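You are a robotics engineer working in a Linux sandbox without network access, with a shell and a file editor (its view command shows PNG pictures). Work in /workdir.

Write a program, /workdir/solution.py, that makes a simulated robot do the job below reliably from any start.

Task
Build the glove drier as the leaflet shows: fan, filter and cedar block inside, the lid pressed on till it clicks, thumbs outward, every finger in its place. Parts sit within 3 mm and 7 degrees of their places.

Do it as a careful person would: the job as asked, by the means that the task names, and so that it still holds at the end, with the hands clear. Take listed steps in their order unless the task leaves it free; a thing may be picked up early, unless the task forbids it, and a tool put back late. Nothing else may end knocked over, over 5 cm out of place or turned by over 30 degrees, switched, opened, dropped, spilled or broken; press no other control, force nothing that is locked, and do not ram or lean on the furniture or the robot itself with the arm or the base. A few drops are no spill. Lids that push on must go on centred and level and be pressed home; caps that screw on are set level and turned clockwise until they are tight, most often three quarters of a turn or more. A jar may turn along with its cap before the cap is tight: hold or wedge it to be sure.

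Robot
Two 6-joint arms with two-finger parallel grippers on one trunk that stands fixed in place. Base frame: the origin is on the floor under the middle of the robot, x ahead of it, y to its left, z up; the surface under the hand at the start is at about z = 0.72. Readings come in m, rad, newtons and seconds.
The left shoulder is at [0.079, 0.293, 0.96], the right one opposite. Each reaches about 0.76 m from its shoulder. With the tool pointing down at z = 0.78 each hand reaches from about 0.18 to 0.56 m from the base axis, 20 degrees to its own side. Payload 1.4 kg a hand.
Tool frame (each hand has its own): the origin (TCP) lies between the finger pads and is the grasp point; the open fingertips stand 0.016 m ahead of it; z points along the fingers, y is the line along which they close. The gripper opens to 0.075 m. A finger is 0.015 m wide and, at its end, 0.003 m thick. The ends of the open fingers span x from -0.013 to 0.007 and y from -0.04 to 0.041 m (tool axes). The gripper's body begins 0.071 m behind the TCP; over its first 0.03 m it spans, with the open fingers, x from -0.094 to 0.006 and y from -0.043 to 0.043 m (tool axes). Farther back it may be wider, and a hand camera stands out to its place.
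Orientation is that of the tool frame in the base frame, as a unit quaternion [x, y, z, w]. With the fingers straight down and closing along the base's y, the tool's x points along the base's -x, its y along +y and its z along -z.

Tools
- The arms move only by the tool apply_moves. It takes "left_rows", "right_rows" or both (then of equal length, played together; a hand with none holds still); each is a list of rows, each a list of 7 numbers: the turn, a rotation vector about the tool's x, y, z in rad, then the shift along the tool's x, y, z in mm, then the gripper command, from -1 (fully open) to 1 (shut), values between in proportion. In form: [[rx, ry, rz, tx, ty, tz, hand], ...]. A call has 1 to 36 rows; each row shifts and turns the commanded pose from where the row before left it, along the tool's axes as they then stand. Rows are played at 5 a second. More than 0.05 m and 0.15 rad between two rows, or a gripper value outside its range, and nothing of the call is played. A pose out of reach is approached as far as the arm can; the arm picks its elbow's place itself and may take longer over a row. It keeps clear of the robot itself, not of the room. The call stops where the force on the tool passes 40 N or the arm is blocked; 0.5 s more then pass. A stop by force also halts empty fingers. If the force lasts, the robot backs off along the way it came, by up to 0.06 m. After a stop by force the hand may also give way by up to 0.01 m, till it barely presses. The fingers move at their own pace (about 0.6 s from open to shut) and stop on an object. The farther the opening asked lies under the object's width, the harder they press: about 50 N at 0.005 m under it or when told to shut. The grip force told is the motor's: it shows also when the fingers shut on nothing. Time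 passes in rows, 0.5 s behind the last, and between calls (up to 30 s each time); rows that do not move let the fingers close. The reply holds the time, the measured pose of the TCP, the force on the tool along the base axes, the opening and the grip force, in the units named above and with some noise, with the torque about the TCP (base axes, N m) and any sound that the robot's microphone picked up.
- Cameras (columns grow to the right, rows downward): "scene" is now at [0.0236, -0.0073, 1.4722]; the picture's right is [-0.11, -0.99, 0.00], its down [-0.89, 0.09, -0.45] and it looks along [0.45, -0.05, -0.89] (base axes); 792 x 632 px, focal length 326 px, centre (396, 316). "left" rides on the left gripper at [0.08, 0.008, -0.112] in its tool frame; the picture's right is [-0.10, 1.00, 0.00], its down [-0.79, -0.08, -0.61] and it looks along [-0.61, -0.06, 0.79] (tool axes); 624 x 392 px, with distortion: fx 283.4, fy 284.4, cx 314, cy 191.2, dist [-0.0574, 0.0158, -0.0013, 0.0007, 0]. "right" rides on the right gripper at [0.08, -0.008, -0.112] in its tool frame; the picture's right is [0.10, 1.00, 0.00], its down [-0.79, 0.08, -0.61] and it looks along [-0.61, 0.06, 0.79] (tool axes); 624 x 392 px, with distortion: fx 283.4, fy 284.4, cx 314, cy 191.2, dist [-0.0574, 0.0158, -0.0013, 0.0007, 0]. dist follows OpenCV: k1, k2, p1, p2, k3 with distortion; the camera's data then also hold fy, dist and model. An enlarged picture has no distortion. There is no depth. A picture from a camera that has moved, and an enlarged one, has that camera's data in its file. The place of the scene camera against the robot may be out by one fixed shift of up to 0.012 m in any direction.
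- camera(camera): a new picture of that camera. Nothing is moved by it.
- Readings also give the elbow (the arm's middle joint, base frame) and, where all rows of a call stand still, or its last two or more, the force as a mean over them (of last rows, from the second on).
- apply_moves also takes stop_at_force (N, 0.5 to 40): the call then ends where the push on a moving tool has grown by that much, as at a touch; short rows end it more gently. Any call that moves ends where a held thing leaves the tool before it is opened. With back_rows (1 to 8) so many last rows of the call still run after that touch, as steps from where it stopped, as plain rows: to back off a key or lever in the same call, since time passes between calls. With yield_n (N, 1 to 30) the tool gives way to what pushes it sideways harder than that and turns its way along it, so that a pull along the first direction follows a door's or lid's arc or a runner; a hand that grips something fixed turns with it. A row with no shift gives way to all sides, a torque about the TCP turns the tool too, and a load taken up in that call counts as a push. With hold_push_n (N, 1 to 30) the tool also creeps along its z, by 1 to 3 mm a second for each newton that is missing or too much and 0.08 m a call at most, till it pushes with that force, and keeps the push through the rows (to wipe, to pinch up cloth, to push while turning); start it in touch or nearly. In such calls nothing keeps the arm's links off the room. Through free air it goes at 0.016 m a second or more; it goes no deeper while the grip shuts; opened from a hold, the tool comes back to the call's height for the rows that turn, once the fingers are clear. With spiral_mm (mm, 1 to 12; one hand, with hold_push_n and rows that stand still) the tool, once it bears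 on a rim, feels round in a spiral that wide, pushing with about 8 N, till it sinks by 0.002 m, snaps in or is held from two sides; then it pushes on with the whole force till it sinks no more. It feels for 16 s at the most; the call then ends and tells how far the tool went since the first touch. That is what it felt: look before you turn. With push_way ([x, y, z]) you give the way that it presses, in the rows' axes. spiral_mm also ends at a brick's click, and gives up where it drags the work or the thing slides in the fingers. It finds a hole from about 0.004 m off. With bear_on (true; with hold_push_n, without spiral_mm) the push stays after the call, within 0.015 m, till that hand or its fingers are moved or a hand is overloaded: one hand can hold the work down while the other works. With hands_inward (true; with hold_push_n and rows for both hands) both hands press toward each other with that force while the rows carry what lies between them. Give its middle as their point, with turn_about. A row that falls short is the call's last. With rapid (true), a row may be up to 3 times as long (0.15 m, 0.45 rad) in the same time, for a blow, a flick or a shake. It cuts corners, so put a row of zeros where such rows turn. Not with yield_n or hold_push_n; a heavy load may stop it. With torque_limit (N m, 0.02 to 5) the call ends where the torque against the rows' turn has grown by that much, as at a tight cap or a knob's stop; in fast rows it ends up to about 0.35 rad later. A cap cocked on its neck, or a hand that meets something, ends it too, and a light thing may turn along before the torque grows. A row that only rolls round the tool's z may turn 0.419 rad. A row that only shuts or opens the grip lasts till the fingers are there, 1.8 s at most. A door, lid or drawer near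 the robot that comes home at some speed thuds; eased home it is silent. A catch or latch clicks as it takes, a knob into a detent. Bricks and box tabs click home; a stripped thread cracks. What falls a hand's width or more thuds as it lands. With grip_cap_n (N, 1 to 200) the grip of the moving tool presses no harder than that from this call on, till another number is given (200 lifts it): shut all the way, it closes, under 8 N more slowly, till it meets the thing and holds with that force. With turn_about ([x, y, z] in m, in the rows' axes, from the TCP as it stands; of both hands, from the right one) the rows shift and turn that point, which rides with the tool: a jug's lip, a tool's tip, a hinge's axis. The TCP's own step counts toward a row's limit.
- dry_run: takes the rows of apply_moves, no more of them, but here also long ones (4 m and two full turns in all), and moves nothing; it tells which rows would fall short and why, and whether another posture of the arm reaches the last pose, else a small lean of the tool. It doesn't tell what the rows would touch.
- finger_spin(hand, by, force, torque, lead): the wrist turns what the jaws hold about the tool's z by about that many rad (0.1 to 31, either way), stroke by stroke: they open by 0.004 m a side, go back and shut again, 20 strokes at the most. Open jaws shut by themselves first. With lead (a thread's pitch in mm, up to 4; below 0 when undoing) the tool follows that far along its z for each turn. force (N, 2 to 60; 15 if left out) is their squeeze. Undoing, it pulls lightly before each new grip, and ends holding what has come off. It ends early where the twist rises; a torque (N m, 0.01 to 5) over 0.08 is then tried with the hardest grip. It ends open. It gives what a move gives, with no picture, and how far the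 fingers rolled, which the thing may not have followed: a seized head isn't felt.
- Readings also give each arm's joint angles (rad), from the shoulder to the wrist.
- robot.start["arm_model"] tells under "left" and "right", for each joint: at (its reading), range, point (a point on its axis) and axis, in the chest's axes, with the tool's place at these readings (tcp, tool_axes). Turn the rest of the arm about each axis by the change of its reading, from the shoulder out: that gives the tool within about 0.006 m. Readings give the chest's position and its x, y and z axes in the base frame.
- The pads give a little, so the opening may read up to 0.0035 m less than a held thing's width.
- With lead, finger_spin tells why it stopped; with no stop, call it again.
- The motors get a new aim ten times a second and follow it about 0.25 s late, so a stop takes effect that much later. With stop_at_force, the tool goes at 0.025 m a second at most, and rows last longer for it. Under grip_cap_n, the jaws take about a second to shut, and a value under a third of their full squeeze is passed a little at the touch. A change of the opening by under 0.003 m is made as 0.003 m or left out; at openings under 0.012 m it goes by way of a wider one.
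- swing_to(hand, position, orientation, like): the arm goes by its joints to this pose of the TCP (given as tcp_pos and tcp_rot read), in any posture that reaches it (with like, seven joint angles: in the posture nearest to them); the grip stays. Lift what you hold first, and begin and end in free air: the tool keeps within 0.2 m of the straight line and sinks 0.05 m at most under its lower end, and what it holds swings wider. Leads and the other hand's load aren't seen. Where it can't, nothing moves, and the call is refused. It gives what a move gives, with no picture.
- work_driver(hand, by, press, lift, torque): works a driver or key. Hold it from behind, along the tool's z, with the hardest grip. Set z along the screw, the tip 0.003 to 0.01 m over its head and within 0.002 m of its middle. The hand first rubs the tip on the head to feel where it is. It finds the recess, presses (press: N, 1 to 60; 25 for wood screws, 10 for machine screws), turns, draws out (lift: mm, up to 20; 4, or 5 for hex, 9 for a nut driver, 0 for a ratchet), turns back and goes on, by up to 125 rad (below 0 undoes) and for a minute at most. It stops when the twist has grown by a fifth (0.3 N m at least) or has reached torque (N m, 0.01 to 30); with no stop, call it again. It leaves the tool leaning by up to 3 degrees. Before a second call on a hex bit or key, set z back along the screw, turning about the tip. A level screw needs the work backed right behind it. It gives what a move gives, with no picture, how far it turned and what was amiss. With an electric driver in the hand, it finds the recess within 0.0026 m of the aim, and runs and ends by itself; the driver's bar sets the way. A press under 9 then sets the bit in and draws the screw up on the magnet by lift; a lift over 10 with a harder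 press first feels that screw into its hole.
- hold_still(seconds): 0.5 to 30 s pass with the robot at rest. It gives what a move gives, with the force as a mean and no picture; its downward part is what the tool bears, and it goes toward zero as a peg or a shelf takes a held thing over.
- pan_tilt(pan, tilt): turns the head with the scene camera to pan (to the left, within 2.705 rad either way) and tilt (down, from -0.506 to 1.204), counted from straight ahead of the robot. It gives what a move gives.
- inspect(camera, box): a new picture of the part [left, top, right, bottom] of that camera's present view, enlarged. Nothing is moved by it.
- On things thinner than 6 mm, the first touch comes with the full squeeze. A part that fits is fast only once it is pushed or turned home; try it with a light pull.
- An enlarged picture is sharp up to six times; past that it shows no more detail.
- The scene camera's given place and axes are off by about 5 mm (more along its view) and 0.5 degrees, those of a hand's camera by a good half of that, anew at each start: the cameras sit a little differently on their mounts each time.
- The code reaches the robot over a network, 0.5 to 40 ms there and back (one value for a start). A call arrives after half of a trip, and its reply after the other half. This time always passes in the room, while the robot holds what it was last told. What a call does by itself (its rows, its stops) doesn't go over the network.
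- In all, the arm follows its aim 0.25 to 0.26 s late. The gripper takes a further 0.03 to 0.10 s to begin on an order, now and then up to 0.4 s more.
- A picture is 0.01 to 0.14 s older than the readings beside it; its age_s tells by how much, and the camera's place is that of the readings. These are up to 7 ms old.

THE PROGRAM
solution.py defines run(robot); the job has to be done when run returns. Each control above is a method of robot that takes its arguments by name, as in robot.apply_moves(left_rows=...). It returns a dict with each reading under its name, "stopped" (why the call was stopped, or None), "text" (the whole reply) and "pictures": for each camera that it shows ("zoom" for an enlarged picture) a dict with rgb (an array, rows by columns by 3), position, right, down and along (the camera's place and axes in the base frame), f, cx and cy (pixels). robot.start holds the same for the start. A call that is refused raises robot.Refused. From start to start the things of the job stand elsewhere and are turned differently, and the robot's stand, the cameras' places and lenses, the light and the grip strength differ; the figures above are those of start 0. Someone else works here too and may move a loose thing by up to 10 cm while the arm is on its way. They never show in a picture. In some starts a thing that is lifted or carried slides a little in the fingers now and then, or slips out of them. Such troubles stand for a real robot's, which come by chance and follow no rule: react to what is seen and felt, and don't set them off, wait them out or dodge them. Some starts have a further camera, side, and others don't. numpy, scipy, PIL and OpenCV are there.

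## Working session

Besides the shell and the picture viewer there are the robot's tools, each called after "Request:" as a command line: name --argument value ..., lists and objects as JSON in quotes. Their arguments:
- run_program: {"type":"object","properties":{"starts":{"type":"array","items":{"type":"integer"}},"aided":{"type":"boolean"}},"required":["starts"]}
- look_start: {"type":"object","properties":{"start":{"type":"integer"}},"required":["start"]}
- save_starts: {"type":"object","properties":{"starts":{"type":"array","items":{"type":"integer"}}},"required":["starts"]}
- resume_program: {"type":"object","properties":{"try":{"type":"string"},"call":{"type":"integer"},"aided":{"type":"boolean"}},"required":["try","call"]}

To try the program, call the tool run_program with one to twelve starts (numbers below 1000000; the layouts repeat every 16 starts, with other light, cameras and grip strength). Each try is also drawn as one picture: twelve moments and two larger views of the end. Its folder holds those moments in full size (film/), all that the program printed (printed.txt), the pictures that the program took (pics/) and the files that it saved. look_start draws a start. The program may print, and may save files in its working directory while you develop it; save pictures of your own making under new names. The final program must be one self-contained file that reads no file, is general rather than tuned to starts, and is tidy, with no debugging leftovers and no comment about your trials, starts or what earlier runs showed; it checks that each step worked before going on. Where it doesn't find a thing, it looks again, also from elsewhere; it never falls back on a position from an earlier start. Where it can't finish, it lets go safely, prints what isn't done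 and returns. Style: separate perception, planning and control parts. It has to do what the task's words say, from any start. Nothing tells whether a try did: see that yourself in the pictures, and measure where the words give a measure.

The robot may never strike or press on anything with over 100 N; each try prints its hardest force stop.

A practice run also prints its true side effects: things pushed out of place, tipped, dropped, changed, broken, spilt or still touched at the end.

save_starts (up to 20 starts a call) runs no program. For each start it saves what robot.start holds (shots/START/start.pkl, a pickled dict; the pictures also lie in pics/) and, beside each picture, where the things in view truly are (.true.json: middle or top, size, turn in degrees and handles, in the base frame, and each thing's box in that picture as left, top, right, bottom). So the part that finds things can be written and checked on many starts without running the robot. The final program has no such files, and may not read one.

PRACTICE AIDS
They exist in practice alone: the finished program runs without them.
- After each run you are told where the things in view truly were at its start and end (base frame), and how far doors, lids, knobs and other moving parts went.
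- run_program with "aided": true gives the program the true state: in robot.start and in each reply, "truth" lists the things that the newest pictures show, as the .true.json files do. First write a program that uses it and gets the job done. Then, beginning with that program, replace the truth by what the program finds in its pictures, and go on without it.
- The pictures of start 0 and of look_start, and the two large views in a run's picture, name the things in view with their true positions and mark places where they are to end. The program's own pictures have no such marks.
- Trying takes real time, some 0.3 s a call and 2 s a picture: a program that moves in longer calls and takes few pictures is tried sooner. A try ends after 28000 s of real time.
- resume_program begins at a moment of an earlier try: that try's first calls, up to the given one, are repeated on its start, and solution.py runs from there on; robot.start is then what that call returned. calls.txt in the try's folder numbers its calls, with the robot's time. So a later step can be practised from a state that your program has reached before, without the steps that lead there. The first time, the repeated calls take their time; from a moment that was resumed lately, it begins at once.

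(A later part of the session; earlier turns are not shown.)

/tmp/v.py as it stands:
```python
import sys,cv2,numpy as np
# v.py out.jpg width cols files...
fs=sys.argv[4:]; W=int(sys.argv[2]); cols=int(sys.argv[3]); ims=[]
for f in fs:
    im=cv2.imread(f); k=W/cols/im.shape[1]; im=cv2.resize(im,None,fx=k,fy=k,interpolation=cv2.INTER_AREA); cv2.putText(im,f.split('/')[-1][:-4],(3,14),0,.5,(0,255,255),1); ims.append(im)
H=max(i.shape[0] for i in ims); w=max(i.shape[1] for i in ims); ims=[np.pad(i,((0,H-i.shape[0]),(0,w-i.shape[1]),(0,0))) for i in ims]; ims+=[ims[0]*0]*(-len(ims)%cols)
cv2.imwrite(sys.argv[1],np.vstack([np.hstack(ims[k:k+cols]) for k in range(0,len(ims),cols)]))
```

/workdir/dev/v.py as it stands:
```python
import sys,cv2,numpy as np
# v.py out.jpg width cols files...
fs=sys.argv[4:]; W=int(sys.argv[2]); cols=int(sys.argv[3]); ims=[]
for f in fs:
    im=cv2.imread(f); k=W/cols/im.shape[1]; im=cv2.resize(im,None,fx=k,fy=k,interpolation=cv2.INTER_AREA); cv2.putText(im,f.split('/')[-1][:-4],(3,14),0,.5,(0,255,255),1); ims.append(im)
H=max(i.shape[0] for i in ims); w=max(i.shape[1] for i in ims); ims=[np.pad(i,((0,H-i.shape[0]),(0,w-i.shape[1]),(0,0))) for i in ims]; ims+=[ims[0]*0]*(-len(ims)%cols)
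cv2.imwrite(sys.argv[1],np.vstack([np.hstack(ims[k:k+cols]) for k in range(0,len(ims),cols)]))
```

```bash
cd /workdir; python3 dev/v.py /tmp/a.jpg 1700 1 runs/031_start54/ov/029.jpg runs/031_start54/ov/046.jpg; cat src/d_*.py
```

```text
# ======================================================================================
# Perception: fitting the models to the edges in pictures
# ======================================================================================

class View:
    """A picture without distortion and the frame of the camera that took it."""

    def __init__(self, image, f, centre, frame):
        self.image, self.f, self.centre, self.frame = image, f, np.array(centre, float), frame
        self.size = np.array(image.shape[1::-1])
        self._blurred = {}

    @staticmethod
    def mount(picture):
        """The camera's pose as the robot reports it."""
        axes = np.array([picture["right"], picture["down"], picture["along"]], float).T
        return pose(Rotation.from_matrix(axes).as_matrix(), picture["position"])

    @classmethod
    def of(cls, picture, frame):
        return cls(picture["rgb"], picture["f"], (picture["cx"] - .5, picture["cy"] - .5), frame)

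    def project(self, points):
        local = carry(inv(self.frame.T), points)
        return self.f * local[..., :2] / np.maximum(local[..., 2:], 1e-3) + self.centre

    def rays(self, pixels):
        flat = (np.asarray(pixels, float) - self.centre) / self.f
        return unit(np.concatenate([flat, np.ones(flat.shape[:-1] + (1,))], -1)) @ self.frame.T[:3, :3].T

    def at_height(self, pixels, z):
        ways, origin = self.rays(pixels), self.frame.T[:3, 3]
        return origin + ways * (z - origin[2]) / ways[..., 2:]

    def shows(self, pixels, margin=3):
        return ((pixels > margin) & (pixels < self.size - 1 - margin)).all(-1)

    def box_round(self, points, margin, most_zoom):
        """A part of the picture, of the same proportions, that holds the points."""
        pixels = np.clip(self.project(points), 0, self.size)
        low, high = pixels.min(0) - margin, pixels.max(0) + margin
        size = np.round(self.size * np.clip(((high - low) / self.size).max(), 1 / most_zoom, 1))
        corner = np.round(np.clip((low + high - size) / 2, 0, self.size - size))
        return [*corner, *(corner + size)]

    def shrunk(self, k):
        w, h = self.size // k
        small = cv2.resize(self.image[:h * k, :w * k], (w, h), interpolation=cv2.INTER_AREA)
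        return View(small, self.f / k, (self.centre + .5) / k - .5, self.frame)

    def cropped(self, points, margin):
        pixels = self.project(points)
        low = np.clip(pixels.min(0) - margin, 0, self.size - 8).astype(int)
        high = np.clip(pixels.max(0) + margin, low + 8, self.size).astype(int)
        return View(self.image[low[1]:high[1], low[0]:high[0]], self.f, self.centre - low, self.frame)

    def paint(self, mask, shape, T, value=1):
        """Fill the silhouette of a shape at a pose into a mask."""
        for solid in shape.bulk:
            local = carry(inv(self.frame.T) @ T, solid.corners)
            if local[:, 2].min() < .02:
                local = cut_at_depth(local, .02)
            if len(local):
                pixels = np.clip(self.f * local[:, :2] / local[:, 2:] + self.centre, -3e4, 3e4)
                outline = cv2.convexHull(pixels.astype(np.float32))
                cv2.fillConvexPoly(mask, np.round(outline * 8).astype(np.int32), value, cv2.LINE_4, 3)
        return mask

    def colours(self, pixels, blur=.8):
        """Colours at an array (rows, columns, 2) of pixels."""
        if blur not in self._blurred:
            self._blurred[blur] = cv2.GaussianBlur(self.image.astype(np.float32), (0, 0), blur)
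        return cv2.remap(self._blurred[blur], pixels.astype(np.float32), None, cv2.INTER_LINEAR,
                         borderMode=cv2.BORDER_REPLICATE)


def cut_at_depth(points, depth):
    """Points whose hull is the part of the given points' hull that lies beyond a depth."""
    far, near = points[points[:, 2] >= depth], points[points[:, 2] < depth]
    share = (far[:, None, 2:] - depth) / (far[:, None, 2:] - near[:, 2:])
    return np.vstack([far, (far[:, None] + share * (near - far[:, None])).reshape(-1, 3)])


def shaded(colours, normals):
    """Light comes from above: faces look the darker the less they face up, and dark ones the more so."""
    side = .42 + .25 * (colours.mean(1, keepdims=True) / 228) ** 2
    return colours * (side + (1 - side) * np.maximum(normals[:, 2:], -.3))


def surest_change(inner, behind):
    """The step in colour from a body to what is behind it, in the direction that a shadow on the latter spoils least.

    Also tells where a shadow can turn the step round.
    """
    plain, alike = behind - inner, (inner * behind).sum(1) / (behind ** 2).sum(1)
    way, fickle = unit(plain), np.ones(len(inner), bool)
    for deepest in (.6, .35):
        shadowed = behind * np.clip(alike, deepest, 1)[:, None] - inner
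        clear = norm(shadowed) > 25
        way[clear], fickle[clear] = unit(shadowed[clear]), False
    return way * (plain * way).sum(1)[:, None], fickle


def cast_rays(origin, ways, scene, own=None, own_solid=None):
    """Distance, expected colour and index of the first body that each ray meets."""
    distance, colour, which = np.full(len(ways), np.inf), np.full((len(ways), 3), 170.), np.full(len(ways), -1)
    for index, body in enumerate(scene):
        T, shape = body.T, body.shape
        to_middle = carry(T, shape.centre) - origin
        near = np.flatnonzero(to_middle @ to_middle - np.maximum(ways @ to_middle, 0) ** 2 < shape.reach ** 2)
        if len(near):
            skip = np.full(len(near), -1) if own is None else np.where(own[near] == index, own_solid[near], -1)
            t, solid, normal = shape.cast((origin - T[:3, 3]) @ T[:3, :3], ways[near] @ T[:3, :3], skip)
            first = t < distance[near]
            distance[near[first]], which[near[first]] = t[first], index
            colour[near[first]] = shaded(shape.colours[solid[first]], normal[first] @ T[:3, :3].T)
    return distance, colour, which


class Outline:
    """The edge points of some bodies that a view should show, with the change of colour across each."""

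    def __init__(self, view, bodies, scene, most=260):
        self.view, self.bodies = view, bodies
        scene = list(bodies) + [b for b in scene if b not in bodies]
        origin = view.frame.T[:3, 3]
        parts = [self._edges_of(index, body, origin, 2 * most) for index, body in enumerate(bodies)]
        own, solid, local, world, outward, inner, outer, rim = (np.concatenate(c) for c in zip(*parts))
        aim = world + outward * np.where(rim, .3 * MM, 0)[:, None] - origin
        distance, behind, _ = cast_rays(origin, unit(aim), scene, own, solid)
        change, fickle = surest_change(inner, behind)
        change = np.where(rim[:, None], change, outer - inner)
        keep = np.flatnonzero((distance > norm(aim) - 1.6 * MM) & (norm(change) > 18))
        keep = np.concatenate([self._thinned(keep[own[keep] == index], most) for index in range(len(bodies))])
        self.own, self.local, self.rim, self.fickle = own[keep], local[keep], rim[keep], (fickle & rim)[keep]
        self.trust = np.where(rim & (distance < norm(aim) + 2 * MM), .25, 1.)[keep]   # shadows blur contact lines
        self.change, self.contrast = unit(change[keep]), norm(change[keep])
        world, outward = world[keep], outward[keep]
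        self.normal = unit(view.project(world + outward * .1 * MM) - view.project(world))
        along = unit(view.project(world + np.cross(unit(world - origin), outward) * .1 * MM) - view.project(world))
        self.normal = unit(self.normal - along * (self.normal * along).sum(1)[:, None])
        self.pixels_per_m = view.f / norm(world - origin)

    @staticmethod
    def _thinned(indices, most):
        return indices if len(indices) <= most else indices[np.linspace(0, len(indices) - 1, most).astype(int)]

    def _edges_of(self, index, body, origin, most):
        shape, T = body.shape, body.T
        R = T[:3, :3]
        to_eye = unit((origin - T[:3, 3]) @ R - shape.edge_points)
        facing = np.einsum("nkc,nc->nk", shape.edge_normals, to_eye) * np.where(shape.edge_bare, 1, 0)
        seen = facing > 1e-6
        sharp = (shape.edge_normals[:, 0] * shape.edge_normals[:, 1]).sum(1) < .8
        plain = shape.edge_radius < 1.6 * MM
        rim = seen[:, 0] != seen[:, 1]
        use = np.flatnonzero(rim | (seen.all(1) & sharp & plain & (facing.min(1) > .12)))
        use = use[self.view.shows(self.view.project(carry(T, shape.edge_points[use])))]
        use = self._thinned(use, 2 * most)
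        rim, front = rim[use], facing[use].argmax(1)
        near, far = shape.edge_normals[use, front], shape.edge_normals[use, 1 - front]
        outward = unit(np.cross(shape.edge_ways[use], to_eye[use]))
        outward *= np.sign((outward * (far - near * (near * far).sum(1)[:, None])).sum(1) + 1e-12)[:, None]
        buried = ~shape.edge_bare[use].all(1)
        bulge = np.where(buried[:, None], near, np.where(rim[:, None], outward, unit(near + far)))
        local = shape.edge_points[use] + bulge * shape.edge_radius[use, None]
        colour = shape.colours[shape.edge_solid[use]]
        return (np.full(len(use), index), shape.edge_solid[use], local, carry(T, local), outward @ R.T,
                shaded(colour, near @ R.T), shaded(colour, far @ R.T), rim)

    def __len__(self):
        return len(self.own)

    def world(self):
        points = np.empty_like(self.local)
        for index, body in enumerate(self.bodies):
            points[self.own == index] = carry(body.T, self.local[self.own == index])
        return points

    def response(self, pixels, span, blur):
        """Strength of the expected colour step at whole-pixel offsets along each normal."""
        offsets = np.arange(-span - 1, span + 2)[None, :, None] * self.normal[:, None]
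        along = self.normal[:, None, ::-1] * [1, -1]
        colours = sum(self.view.colours(pixels[:, None] + offsets + along * k, blur) for k in (-1.3, 0, 1.3)) / 3
        level = np.einsum("nkc,nc->nk", colours, self.change)
        steps = (level[:, 2:] - level[:, :-2]) * (.9 + blur) / self.contrast[:, None]
        return np.where(self.fickle[:, None], np.abs(steps), steps)

    def match(self, spread):
        """For each point, where along its normal the likeliest edge lies, and how clear it is."""
        pixels = self.view.project(self.world())
        span = int(np.ceil(2.2 * spread)) + 2
        strength = self.response(pixels, span, .8)
        before, here, after = strength[:, :-2], strength[:, 1:-1], strength[:, 2:]
        peak = (here >= before) & (here > after) & (here * self.contrast[:, None] > 7) & (here > .1)
        offset = np.arange(1 - span, span) + .5 * (before - after) / np.minimum(before - 2 * here + after, -1e-6)
        merit = np.where(peak, np.minimum(here, .7) * np.exp(-.5 * (offset / spread) ** 2), 0)
        rows, best = np.arange(len(self)), merit.argmax(1)
        found = (merit[rows, best] > 0) & self.view.shows(pixels)
        offset = np.where(found, offset[rows, best], 0)
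        clarity = np.where(found, np.minimum(here[rows, best] * self.contrast / 30, 1) * self.trust, 0)
        return (pixels * self.normal).sum(1) + offset, offset, clarity

    def agreement(self, within=1.5):
        """For each body: the share of its points that have an edge close by, and their number."""
        if not len(self):
            return [(0., 0)] * len(self.bodies)
        _, offset, clarity = self.match(within)
        good = (clarity > 0) & (np.abs(offset) < within)
        weight = np.minimum(self.contrast, 70) * self.trust
        mine = [self.own == index for index in range(len(self.bodies))]
        return [(float((good * weight)[m].sum() / max(weight[m].sum(), 1)), int(m.sum())) for m in mine]

    def scores(self, pixels, blur):
        """How well each of many placements (trials, points, 2) of the points lies on edges."""
        step = self.normal * max(blur, 1)
        across = self.view.colours(pixels + step, blur) - self.view.colours(pixels - step, blur)
        strength = np.einsum("tnc,nc->tn", across, self.change) / np.minimum(self.contrast, 110)
        return (np.clip(strength, -.1, .55) * self.view.shows(pixels)).mean(1)


class Prior:
    """Says that a frame is free to be fitted, and how far it may be from where it is now believed to be.

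    `place` and `angle` are standard deviations, as one number or one for each of the given `axes`
    (default: the world's), about the point `pivot` of the frame.
    """

    def __init__(self, frame, place, angle, axes=None, pivot=None):
        self.frame = frame
        pivot = (np.zeros(3) if frame.shape is None else frame.shape.centre) if pivot is None else pivot
        self.handle = pose(frame.T[:3, :3].T @ (np.eye(3) if axes is None else axes), pivot)
        self.mean = frame.local @ self.handle
        self.sigma = np.maximum(np.r_[np.broadcast_to(place, 3), np.broadcast_to(angle, 3)], 1e-6)
        self.information = np.diag(self.sigma ** -2)

    @classmethod
    def from_covariance(cls, frame, covariance):
        """For a covariance in the frame's own axes, about its origin."""
        prior = cls(frame, *np.sqrt(np.diag(covariance)).reshape(2, 3), frame.T[:3, :3], np.zeros(3))
        prior.information = np.linalg.inv(covariance)
        return prior

    def offset(self):
        return twist(self.mean, self.frame.local @ self.handle)

    def step(self, x):
        self.frame.local = rigid(twisted(self.frame.local @ self.handle, x) @ inv(self.handle))


def edge_jacobian(outline, world, priors):
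    """How each edge point moves along its normal, in pixels, as the free frames move."""
    camera = outline.view.frame.T
    local = carry(inv(camera), world)
    pull = np.c_[outline.normal, -(outline.normal * local[:, :2]).sum(1) / local[:, 2]]
    pull = (pull * outline.view.f / local[:, 2:]) @ camera[:3, :3].T
    J = np.zeros((len(world), 6 * len(priors)))
    for k, prior in enumerate(priors):
        sign = np.array([float(body.hangs_from(prior.frame)) for body in outline.bodies])[outline.own]
        sign = sign - outline.view.frame.hangs_from(prior.frame)
        if sign.any():
            T = prior.frame.T @ prior.handle
            J[:, 6 * k:6 * k + 3] = pull @ T[:3, :3] * sign[:, None]
            J[:, 6 * k + 3:6 * k + 6] = np.cross(world - T[:3, 3], pull) @ T[:3, :3] * sign[:, None]
    return J


def normal_equations(outline, rows, weight):
    """Sums of products of the rows, allowing for each body to look a little swollen or shrunk."""
    rims = (outline.own == np.arange(len(outline.bodies))[:, None]) * outline.rim * weight
    swell = .3 ** 2 + (.15 * MM * np.median(outline.pixels_per_m)) ** 2
    shared = rims @ rows
    return rows.T @ (rows * weight[:, None]) - shared.T @ (shared / (rims.sum(1) + 1 / swell)[:, None])


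def fit(sights, priors, spreads=(6, 3.5, 2, 1.3), most=260):
    """Move the free frames till the models' edges lie on those of the pictures.

    Each sight is (view, bodies to trace, bodies that may hide or back them). Returns the
    covariance of the result, in the priors' coordinates.
    """
    count = 6 * len(priors)
    H = np.eye(count)
    for level, spread in enumerate(spreads):
        if level % 2 == 0 or level == len(spreads) - 1:
            outlines = [o for o in (Outline(*sight, most) for sight in sights) if len(o)]
        for _ in range(2):
            matches = [outline.match(spread) for outline in outlines]
            for _ in range(2):
                H, g = np.zeros((count, count)), np.zeros(count)
                for k, prior in enumerate(priors):
                    H[6 * k:6 * k + 6, 6 * k:6 * k + 6] = prior.information
                    g[6 * k:6 * k + 6] = -prior.information @ prior.offset()
                for outline, (goal, _, clarity) in zip(outlines, matches):
                    world = outline.world()
                    miss = goal - (outline.view.project(world) * outline.normal).sum(1)
                    crowd = np.maximum(np.bincount(outline.own)[outline.own] / 40, 1)
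                    variance = (.35 + .12 * spread) ** 2 + (.1 * MM * outline.pixels_per_m) ** 2
                    weight = clarity / (1 + (miss / (.6 * spread)) ** 2) ** 2 / crowd / variance
                    equations = normal_equations(outline, np.c_[edge_jacobian(outline, world, priors), miss], weight)
                    H += equations[:-1, :-1]
                    g += equations[:-1, -1]
                x = np.linalg.solve(H, g)
                for k, prior in enumerate(priors):
                    prior.step(x[6 * k:6 * k + 6])
    return np.linalg.inv(H)


def search(sights, prior, trials, blur=2.):
    """Try many offsets (rows of six, in the prior's coordinates) of one frame and keep the best."""
    score, points = np.zeros(len(trials)), 0
    T = prior.frame.T @ prior.handle
    turns = Rotation.from_rotvec(trials[:, 3:]).as_matrix()
    for view, bodies, scene in sights:
        outline = Outline(view, bodies, scene, max(300 // len(bodies), 40))
        if not len(outline):
            continue
        local = carry(inv(T), outline.world())
        points += len(outline)
        for first in range(0, len(trials), 1000):
            some = slice(first, first + 1000)
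            if view.frame.hangs_from(prior.frame):
                tried = (local - trials[some, None, :3]) @ turns[some]
            else:
                tried = local @ turns[some].transpose(0, 2, 1) + trials[some, None, :3]
            score[some] += outline.scores(view.project(carry(T, tried)), blur) * len(outline)
    score = score / max(points, 1) - .002 * ((trials / prior.sigma) ** 2).sum(1)
    prior.step(trials[score.argmax()])
    return score.max()


def grid(*ranges):
    """All combinations of six offsets, each given as 0 or as (reach, step)."""
    axes = [np.arange(-round(r[0] / r[1]), round(r[0] / r[1]) + 1) * r[1] if r else [0.] for r in ranges]
    return np.stack(np.meshgrid(*axes), -1).reshape(-1, 6)
```

View /tmp/a.jpg

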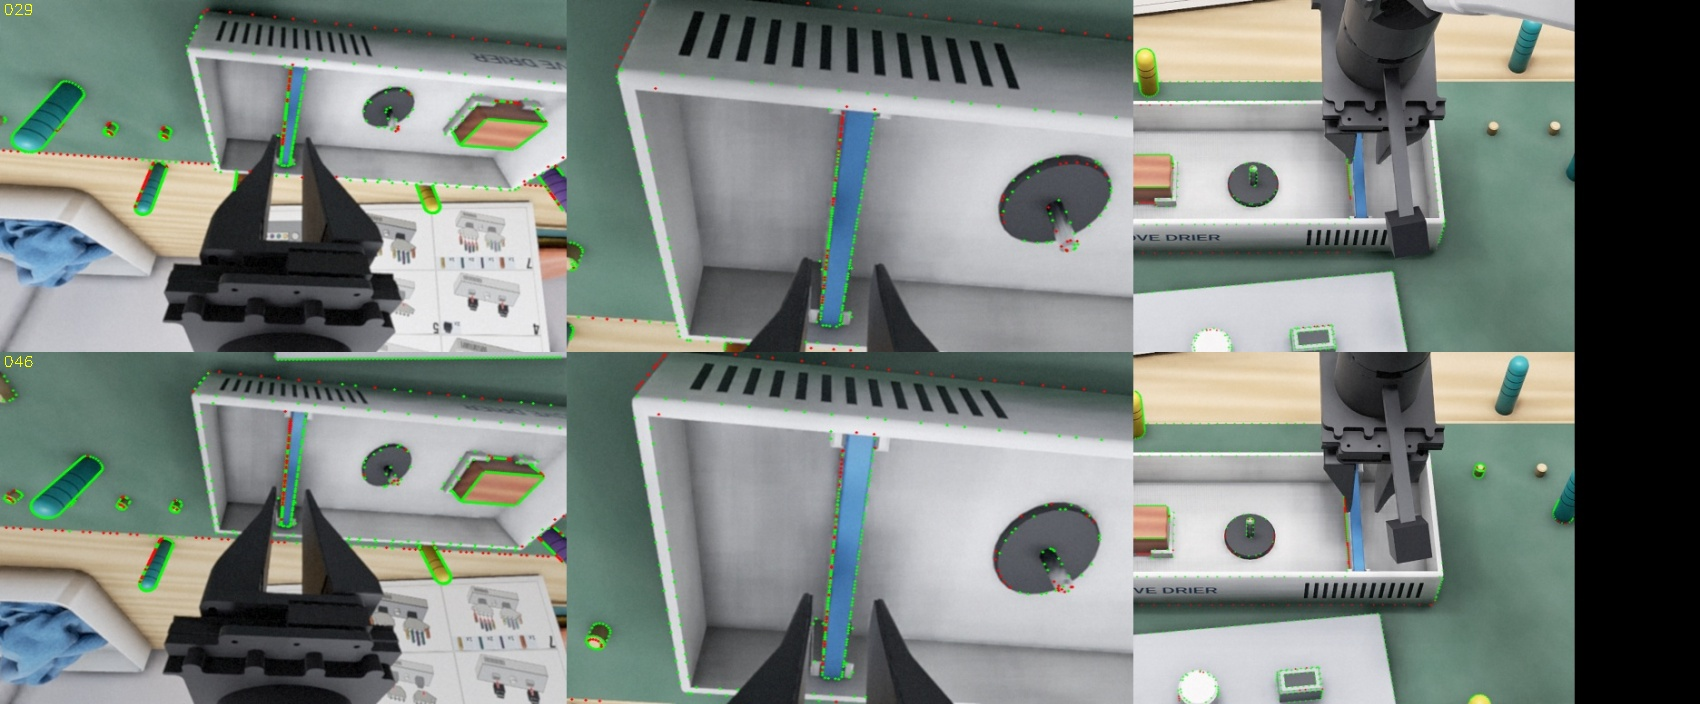

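```bash
cd /workdir; cat > dev/tr.sh <<'E'
#!/bin/bash
# context of the n-th trouble: tr.sh RUN pattern [before] [after] [nth]
f=/workdir/runs/$1/log.txt; n=$(grep -nE "$2" $f | sed -n "${5:-1}p" | cut -d: -f1); sed -n "$((n-${3:-8}>0?n-${3:-8}:1)),$((n+${4:-1}))p" $f | cut -c1-175 | sed 's/^ *//'; echo ---
E
chmod +x dev/tr.sh; dev/tr.sh 031_start56 "t=145" 7 7; dev/tr.sh 031_start56 "t=416" 8 7;  dev/tr.sh 031_start56 "t=999" 12 9; dev/tr.sh 031_start64 "t=340" 10 6; dev/tr.sh 031_start64 "t=1336" 10 8
```

```text
[16] tool 1.2/0.2 ag 0.75 0.72/276 d 0.0/0.0 p[3.2 0.7 14.5] r[0.7 -0.4 -0.3] e-t[1.1 -0.0 -1.8] y90.0 t3
spiral 5 p[-0.1 -0.5 6.8] r[0.2 0.4 -0.1] -> p[2.9 -0.1 -0.9] r[-0.3 0.4 -0.2] [-0.4, -0.6, 2.7]  
[17] tool 1.1/0.2 ag 0.77 0.76/192 d 0.4/0.2 p[1.9 0.7 -0.7] r[-0.1 0.5 -0.2] e-t[1.1 0.3 -1.0] y91.0 t1
push 5 p[1.4 0.4 0.4] r[0.2 -0.2 -0.1] -> p[1.6 1.9 -0.7] r[0.1 -0.9 0.2] [0.8, 1.0, 6.4]  
[18] tool 1.2/0.2 ag 0.82 0.94/238 d 2.4/0.5  e-t[0.5 0.2 -2.2] y91.0 t0
[19] tool 0.2/0.0 ag 0.82 0.96/238 d 0.1/0.2  e-t[0.6 0.3 -2.3] y91.0 t0
seated [1.7 -1.9 0.7]
!! t=145 cedar block: the cedar block doesn't sit right
== cedar block t=153 cedar block@[425.6 55.3 746.7] left z[0.0 0.0 -1.0] y[1.0 0.0 0.0]  cpu 2
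[20] tool 1.7/0.1 ag 0.87 0.83/244 d 2.8/1.9  e-t[-1.4 0.7 -0.6] y91.0 t0
[21] tool 1.0/0.2 ag 0.90 0.82/244 d 0.1/0.2  e-t[-1.3 0.6 -0.6] y91.0 t0
push 10  ->  [-1.1, 0.3, 9.5]  
[22] tool 0.3/0.1 ag 0.87 0.82/244 d 1.5/1.9  e-t[-1.4 0.7 -0.2] y91.0 t0
seated [1.4 0.2 1.9]
== filter t=183 filter@[333.1 -239.8 744.0] right z[0.1 0.0 -1.0] y[0.0 1.0 0.0]  cpu 0
---
[50] tool 0.5/0.4 ag 0.83 0.74/320 d 0.4/0.9 p[-1.7 1.8 32.9] r[0.4 0.7 0.1] e-t[-1.0 0.1 -1.3] y91.0 t0
[51] tool 0.9/0.2 ag 0.82 0.67/320 d 0.5/0.6 p[1.5 -0.8 22.1] r[-0.2 -0.9 0.2] e-t[-0.6 0.8 -2.2] y92.0 t1
spiral 8 p[0.5 -0.3 15.5] r[0.1 -0.4 0.1] -> p[0.3 -0.9 -0.9] r[0.0 -0.3 1.1] [2.2, 0.6, 10.0]  
[52] tool 0.8/0.1 ag 0.82 0.67/320 d 0.2/0.3 p[0.4 -0.2 -0.3] r[0.1 -0.0 1.2] e-t[-0.0 0.1 -1.7] y92.0 t1
push 8 p[0.3 -0.2 -0.2] r[0.1 -0.0 0.5] -> p[0.6 0.1 -0.7] r[-0.0 -0.2 0.1] [1.0, -1.9, 6.8]  
[53] tool 1.4/0.2 ag 0.82 0.71/320 d 2.9/4.2  e-t[-1.0 0.2 -1.9] y91.0 t0
[54] tool 0.2/0.0 ag 0.82 0.75/320 d 1.7/2.7  e-t[-1.4 0.2 -2.2] y91.0 t0
seated [4.5 -0.8 6.9]
!! t=416 left wrist tube: the left wrist tube doesn't sit right
== left wrist tube t=423 wrist tube@[423.6 38.2 806.8] left z[0.0 -0.3 -1.0] y[1.0 0.0 0.0]  cpu 0
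[55] tool 2.9/0.4 ag 0.82 0.84/320 d 3.4/5.8  e-t[-0.9 0.3 -2.0] y91.0 t0
[56] tool 0.4/0.2 ag 0.83 0.85/320 d 1.5/2.1  e-t[-0.4 0.4 -1.6] y91.0 t0
bear  [0.2, -1.3, 16.3] [-0.29, -0.16, 0.03] 
push 16  ->  [0.4, 0.0, 16.9]  
[57] tool 0.7/0.1 ag 0.83 0.89/320 d 1.0/0.1  e-t[-1.2 0.4 -2.1] y91.0 t0
seated [0.2 -1.0 0.1]
---
[134] tool 0.6/0.1 ag 0.77 0.66/188 d 0.2/0.2 p[0.5 0.3 8.7] r[0.3 -1.7 -0.3] 
[135] tool 1.3/0.1 ag 0.81 0.89/220 d 1.3/0.5  
seated [0.3 1.1 0.5]
== right index finger t=939 medium finger@[630.0 -357.5 752.0] right z[-0.5 0.0 -0.9] y[-0.0 -1.0 -0.0]  cpu 3
[136] tool 0.9/0.1 ag 0.98 0.98/228 d 1.1/0.1  e-t[0.1 0.1 0.0] y-118.0 t0
[137] tool 0.2/0.0 ag 0.91 0.91/228 d 0.0/0.0  e-t[0.1 0.1 0.0] y-118.0 t0
[138] tool 0.9/0.1 ag 0.73 0.73/176 d 1.5/0.3  e-t[-0.5 -0.4 0.2] y-118.0 t0
[139] tool 0.7/0.2 ag 0.72 0.31/174 d 1.0/0.9 p[2.4 -1.5 32.0] r[-1.1 0.0 0.1] e-t[-1.1 0.2 0.1] y-132.0 t0
[140] tool 0.7/0.1 ag 0.64 0.31/133 d 7.9/1.3 p[-6.0 1.8 26.5] r[-0.6 -1.1 0.0] e-t[5.0 -1.6 3.6] y-133.0 t1
spiral 2 p[-2.5 0.7 22.4] r[0.3 0.8 -0.1] -> p[-6.0 1.3 22.3] r[1.6 2.5 -1.0] [-0.1, -1.0, 4.2]  
[141] tool 0.5/0.1 ag 0.72 0.41/118 d 22.6/9.7 p[7.2 -6.6 42.8] r[1.2 -5.6 -4.0] e-t[1.6 -0.3 25.4] y-137.0 t5
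[142] tool 1.8/0.3 ag 0.60 0.73/92 d 38.6/38.7 p[-6.8 -8.0 77.7] r[16.4 35.7 -3.3] 
!! t=999 right index finger: the right index finger has shifted in the fingers
[143] tool 0.0/0.0 ag 0.31 0.68/94 d 0.4/0.1 p[-6.9 -12.2 112.3] r[16.4 36.3 -3.4] 
!! t=1004 freeing the right hand: there is nowhere to put the medium finger as it is held
[144] tool 0.0/0.0 ag 0.37 0.70/94 d 0.8/0.5 p[-5.2 -16.7 148.4] r[15.9 36.2 -3.6] 
!! t=1009 freeing the right hand: there is nowhere to put the medium finger as it is held
confirms thumb False 0.31 1.0
confirms little finger False 0.05 0.8
confirms medium finger False 0.01 0.85
!! t=1018 the thumb isn't where it was
!! t=1018 the little finger isn't where it was
---
push 5 p[1.3 0.7 1.4] r[-0.4 0.0 0.4] -> p[0.7 0.5 -1.5] r[-0.3 0.3 0.4] [-4.3, 2.7, 6.7]  
[33] tool 1.8/0.2 ag 0.72 0.86/212 d 0.5/1.0  e-t[-3.2 10.5 -0.1] y-91.0 t0
seated [0.4 -0.2 1.0]
== filter t=293 filter@[405.2 -438.8 742.8] right z[0.3 0.0 -1.0] y[0.0 1.0 0.0]  cpu 0
[34] tool 0.7/0.2 ag 0.96 0.96/320 d 2.9/1.7  e-t[-0.4 9.1 -0.8] y-176.0 t9
[35] tool 0.3/0.2 ag 0.95 0.96/320 d 0.1/0.3  e-t[-0.3 9.1 -0.9] y-176.0 t9
[36] tool 1.3/0.2 ag 0.96 0.97/304 d 0.7/0.2  e-t[-0.8 9.3 0.4] y-176.0 t9
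[37] tool 0.7/0.2 ag 0.83 0.91/312 d 2.4/1.2 p[-7.3 -2.4 47.5] r[-0.3 -0.2 0.4] e-t[-1.9 10.3 1.4] y-90.0 t1
[38] tool 1.2/0.3 ag 0.84 0.84/248 d 0.4/0.7 p[-1.6 -0.6 37.6] r[-0.2 0.3 22.4] e-t[-2.5 10.9 0.4] y-68.0 t1
[39] tool 3.0/0.6 ag 0.59 0.85/290 d 1.5/1.2 p[-5.5 6.5 26.5] r[1.3 1.6 2.0] e-t[-2.5 9.7 -0.8] y-89.0 t2
!! t=340 filter: the drier isn't seen where it was
[40] tool 1.7/0.3 ag 0.62 0.84/294 d 2.2/1.8 p[-9.6 3.0 54.5] r[0.9 0.6 1.3] e-t[-1.8 10.3 1.3] y-89.0 t2
[41] tool 1.6/0.4 ag 0.75 0.89/256 d 2.4/1.2 p[-4.5 0.7 15.8] r[0.4 2.5 0.2] e-t[-1.4 10.5 -0.2] y-30.0 t3
[42] tool 0.3/0.1 ag 0.76 0.95/320 d 1.0/0.5  e-t[-1.0 10.0 -0.5] y-30.0 t0
== filter t=365 filter@[449.0 -371.0 743.5] right z[-0.3 0.0 -1.0] y[-0.0 -1.0 -0.0]  cpu 0
[43] tool 1.8/0.3 ag 0.80 1.00/320 d 0.2/0.1  e-t[-0.9 10.0 -0.6] y-30.0 t0
[44] tool 0.5/0.1 ag 0.77 0.94/320 d 0.1/0.1  e-t[-0.8 10.0 -0.7] y-30.0 t0
---
[172] tool 1.4/0.2 ag 0.90 0.97/252 d 0.4/0.3  e-t[0.0 9.9 0.5] y-90.0 t0
[173] tool 0.9/0.1 ag 0.81 0.82/252 d 0.3/0.1  e-t[0.0 9.6 0.5] y-90.0 t0
[174] tool 0.4/0.0 ag 0.74 0.72/244 d 12.9/9.7  e-t[1.3 8.3 -11.5] y-90.0 t1
[175] tool 0.8/0.2 ag 0.85 0.57/248 d 6.6/2.2 p[3.4 -0.5 35.6] r[0.7 -2.2 -0.2] e-t[-0.8 10.4 -6.4] y-37.0 t10
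[176] tool 0.4/0.2 ag 0.84 0.60/248 d 4.8/2.8 p[0.5 1.2 25.5] r[-0.1 2.0 0.3] e-t[-0.3 10.2 -10.4] y-51.0 t9
[177] tool 0.8/0.3 ag 0.84 0.57/248 d 5.1/2.4 p[1.0 0.8 36.6] r[0.8 -1.6 -0.7] e-t[-0.7 9.9 -6.5] y-37.0 t10
[178] tool 0.2/0.2 ag 0.82 0.57/240 d 0.2/0.8 p[1.8 1.9 30.4] r[0.6 -1.4 0.4] e-t[-1.4 9.9 -6.4] y-36.0 t9
[179] tool 0.7/0.1 ag 0.80 0.53/240 d 0.5/0.4 p[-1.9 -0.7 21.4] r[-0.1 0.8 0.2] e-t[-1.3 9.7 -6.6] y-36.0 t7
[180] tool 0.3/0.1 ag 0.79 0.51/230 d 3.7/2.5 p[3.9 1.9 14.5] r[1.2 -3.0 0.2] e-t[-1.7 10.4 -3.2] y-37.0 t8
[181] tool 0.2/0.1 ag 0.83 0.40/218 d 0.4/3.6 p[4.1 1.5 30.9] r[1.8 -6.6 -0.0] e-t[0.6 11.0 -4.1] y-37.0 t8
!! t=1336 right middle finger: the right middle finger has shifted in the fingers
[182] tool 1.6/0.2 ag 0.85 0.45/226 d 2.9/0.2 p[5.0 1.5 65.3] r[1.4 -6.6 -0.0] e-t[0.1 9.8 -1.7] y-37.0 t8
[183] tool 1.1/0.2 ag 0.68 0.65/222 d 0.4/0.3 p[-0.6 -0.6 20.7] r[-0.6 -0.3 -0.2] e-t[-4.1 9.7 0.2] y0.0 t1
[184] tool 1.0/0.1 ag 0.76 0.90/252 d 1.2/0.3  e-t[-1.1 11.4 0.6] y1.0 t0
== right middle finger t=1362 long finger@[306.9 110.4 766.6] right z[-0.4 0.0 -0.9] y[-0.0 -1.0 -0.0]  cpu 3
[185] tool 1.2/0.1 ag 0.77 0.88/252 d 0.4/0.0  e-t[-1.2 11.1 0.6] y1.0 t0
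[186] tool 0.6/0.0 ag 0.68 0.76/252 d 0.4/0.1  e-t[-1.0 11.4 0.6] y1.0 t0
[187] tool 1.1/0.1 ag 0.64 0.58/212 d 3.2/2.7  e-t[-2.1 10.5 2.0] y1.0 t1
[188] tool 2.1/0.4 ag 0.80 0.67/144 d 1.1/0.3 p[0.6 1.1 29.2] r[-0.2 -1.0 -0.3] e-t[-1.1 11.3 -0.1] y38.0 t3
---
```

```bash
cd /workdir; python3 dev/v.py /tmp/a.jpg 1500 1 runs/031_start56/ov/053.jpg runs/031_start56/ov/139.jpg runs/031_start56/ov/140.jpg runs/031_start64/ov/174.jpg runs/031_start64/ov/177.jpg
```

```text
(no output)
```

View /tmp/a.jpg

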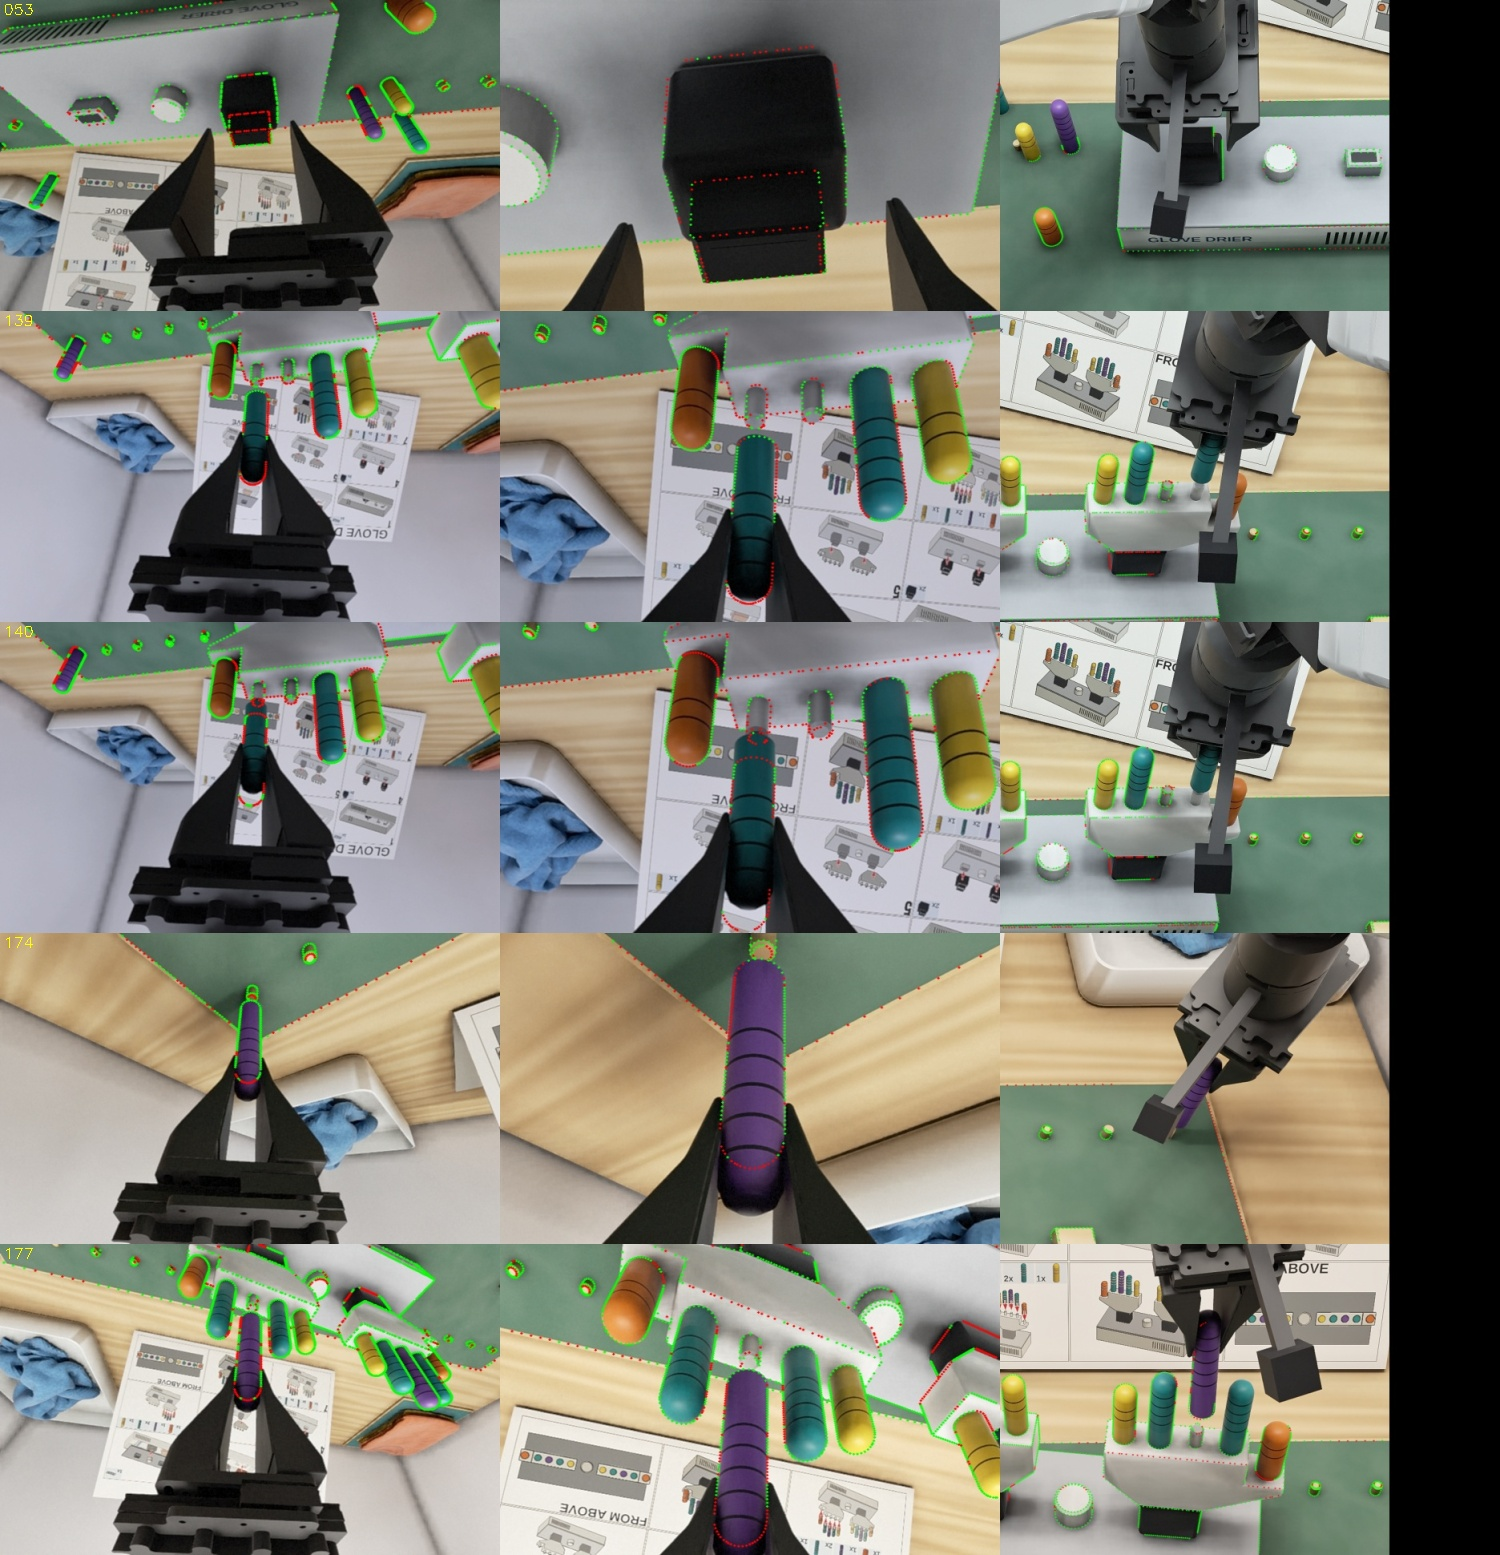

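```bash
cd /workdir; df -h . | tail -1; du -sh runs runs/031_start56/*; ls runs/031_start56/pics | sed -n '200,210p'; cat dev/dv.py | head -60; grep -n "class Rec" -A28 dev/base.py
```

```text
/dev/vda        252G  8.5G   73G  11% /
6.5G	runs
1103_zoom.png
1104_zoom.json
1104_zoom.png
1108_zoom.json
1108_zoom.png
1109_zoom.json
1109_zoom.png
1114_zoom.json
1114_zoom.png
1115_zoom.json
1115_zoom.png
# dev helper: exec the src modules into one namespace, plus drawing helpers
import glob,pickle,json,time,sys
sys.path.insert(0,'/workdir/dev')
import base as B
for _f in sorted(glob.glob('/workdir/src/*.py')): exec(compile(open(_f).read(),_f,'exec'))
np.set_printoptions(precision=4,suppress=True,linewidth=170)
show=B.show
def conv(v): return View(v.img,v.f,v.c,Frame(v.T.copy()))
def draw(view,bodies,scene,s=1,gamma=.75,most=400,img=None):
    im=(255*(view.image/255.)**gamma).astype(np.uint8) if img is None else img
    if s!=1 and img is None: im=cv2.resize(im,None,fx=s,fy=s,interpolation=cv2.INTER_CUBIC if s>1 else cv2.INTER_AREA)
    o=Outline(view,bodies,scene,most)
    if len(o):
        _,off,cl=o.match(1.5)
        for p,a,c in zip(view.project(o.world()),off,cl):
            cv2.circle(im,tuple((((p+.5)*s-.5)*16).round().astype(int)),14,(0,255,0) if c>0 and abs(a)<1.5 else (255,0,0),-1,cv2.LINE_AA,4)
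    return im
def sheet(ims,cols,w=None):
    H=max(i.shape[0] for i in ims); W=max(i.shape[1] for i in ims)
    ims=[np.pad(i,((0,H-i.shape[0]),(0,W-i.shape[1]),(0,0))) for i in ims]; ims+=[ims[0]*0]*(-len(ims)%cols)
    im=np.vstack([np.hstack(ims[k:k+cols]) for k in range(0,len(ims),cols)])
    return im if w is None else cv2.resize(im,None,fx=w/im.shape[1],fy=w/im.shape[1],interpolation=cv2.INTER_AREA)
KIND={'glove drier base':'base','fan wheel':'fan','air filter':'filter','cedar block':'cedar','wrist tube':'wrist','drier palm':'palm','little finger tube':'little','medium finger tube':'medium','long finger tube':'long','thumb tube':'thumb'}
def truth(s): return json.load(open(f'/workdir/shots/{s}/pics/000_scene.true.json'))['things']
71:class Rec:
72-    "robot wrapper that records all calls (no images)"
73-    def __init__(s,robot):
74-        s.r=robot; s.start=robot.start; s.Refused=robot.Refused; s.log=[('start',{},s.strip(robot.start))]; s.last=dict(robot.start)
75-    def strip(s,r): return {k:({c:{a:b for a,b in p.items() if a!='rgb'} for c,p in v.items()} if k=='pictures' else v) for k,v in r.items()}
76-    def __getattr__(s,name):
77-        def f(**k):
78-            import time; t=time.time()
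79-            try: r=getattr(s.r,name)(**k); e=TIMES.setdefault(name+k.get('camera','')[:1],[0,0]); e[0]+=1; e[1]+=time.time()-t
80-            except s.Refused as e:
81-                s.log.append((name,k,{'refused':str(e)})); raise
82-            s.log.append((name,k,s.strip(r))); s.last.update(r); return r
83-        return f
84-    def save(s): pickle.dump(s.log,open('log.pkl','wb'))
85-def getlog(run):
86-    import glob
87-    return pickle.load(open(glob.glob(f'/workdir/runs/{run:03d}_*')[0]+'/log.pkl','rb'))
88-def rows_between(Ts,g):
89-    rows=[]
90-    for A,B in zip(Ts,Ts[1:]):
91-        D=inv(A)@B; rows.append([*map(float,rotvec(D[:3,:3])),*map(float,D[:3,3]*1000),g])
92-    return rows
93-def interp(A,B,n):
94-    w=rotvec(A[:3,:3].T@B[:3,:3])
95-    return [pose(A[:3,:3]@rot(w*t),A[:3,3]+(B[:3,3]-A[:3,3])*t) for t in np.linspace(0,1,n+1)]
96-def goto(rb,h,T,g=-1,step=.035,still=1,**k):
97-    A=tcp_of(rb.last,h); n=int(max(np.linalg.norm(T[:3,3]-A[:3,3])/step,np.linalg.norm(rotvec(A[:3,:3].T@T[:3,:3]))/.13))+1
98-    rows=rows_between(interp(A,T,n),g)+[[0,0,0,0,0,0,g]]*still
99-    for i in range(0,len(rows),36): r=rb.apply_moves(**{h+'_rows':rows[i:i+36]},**k)
```

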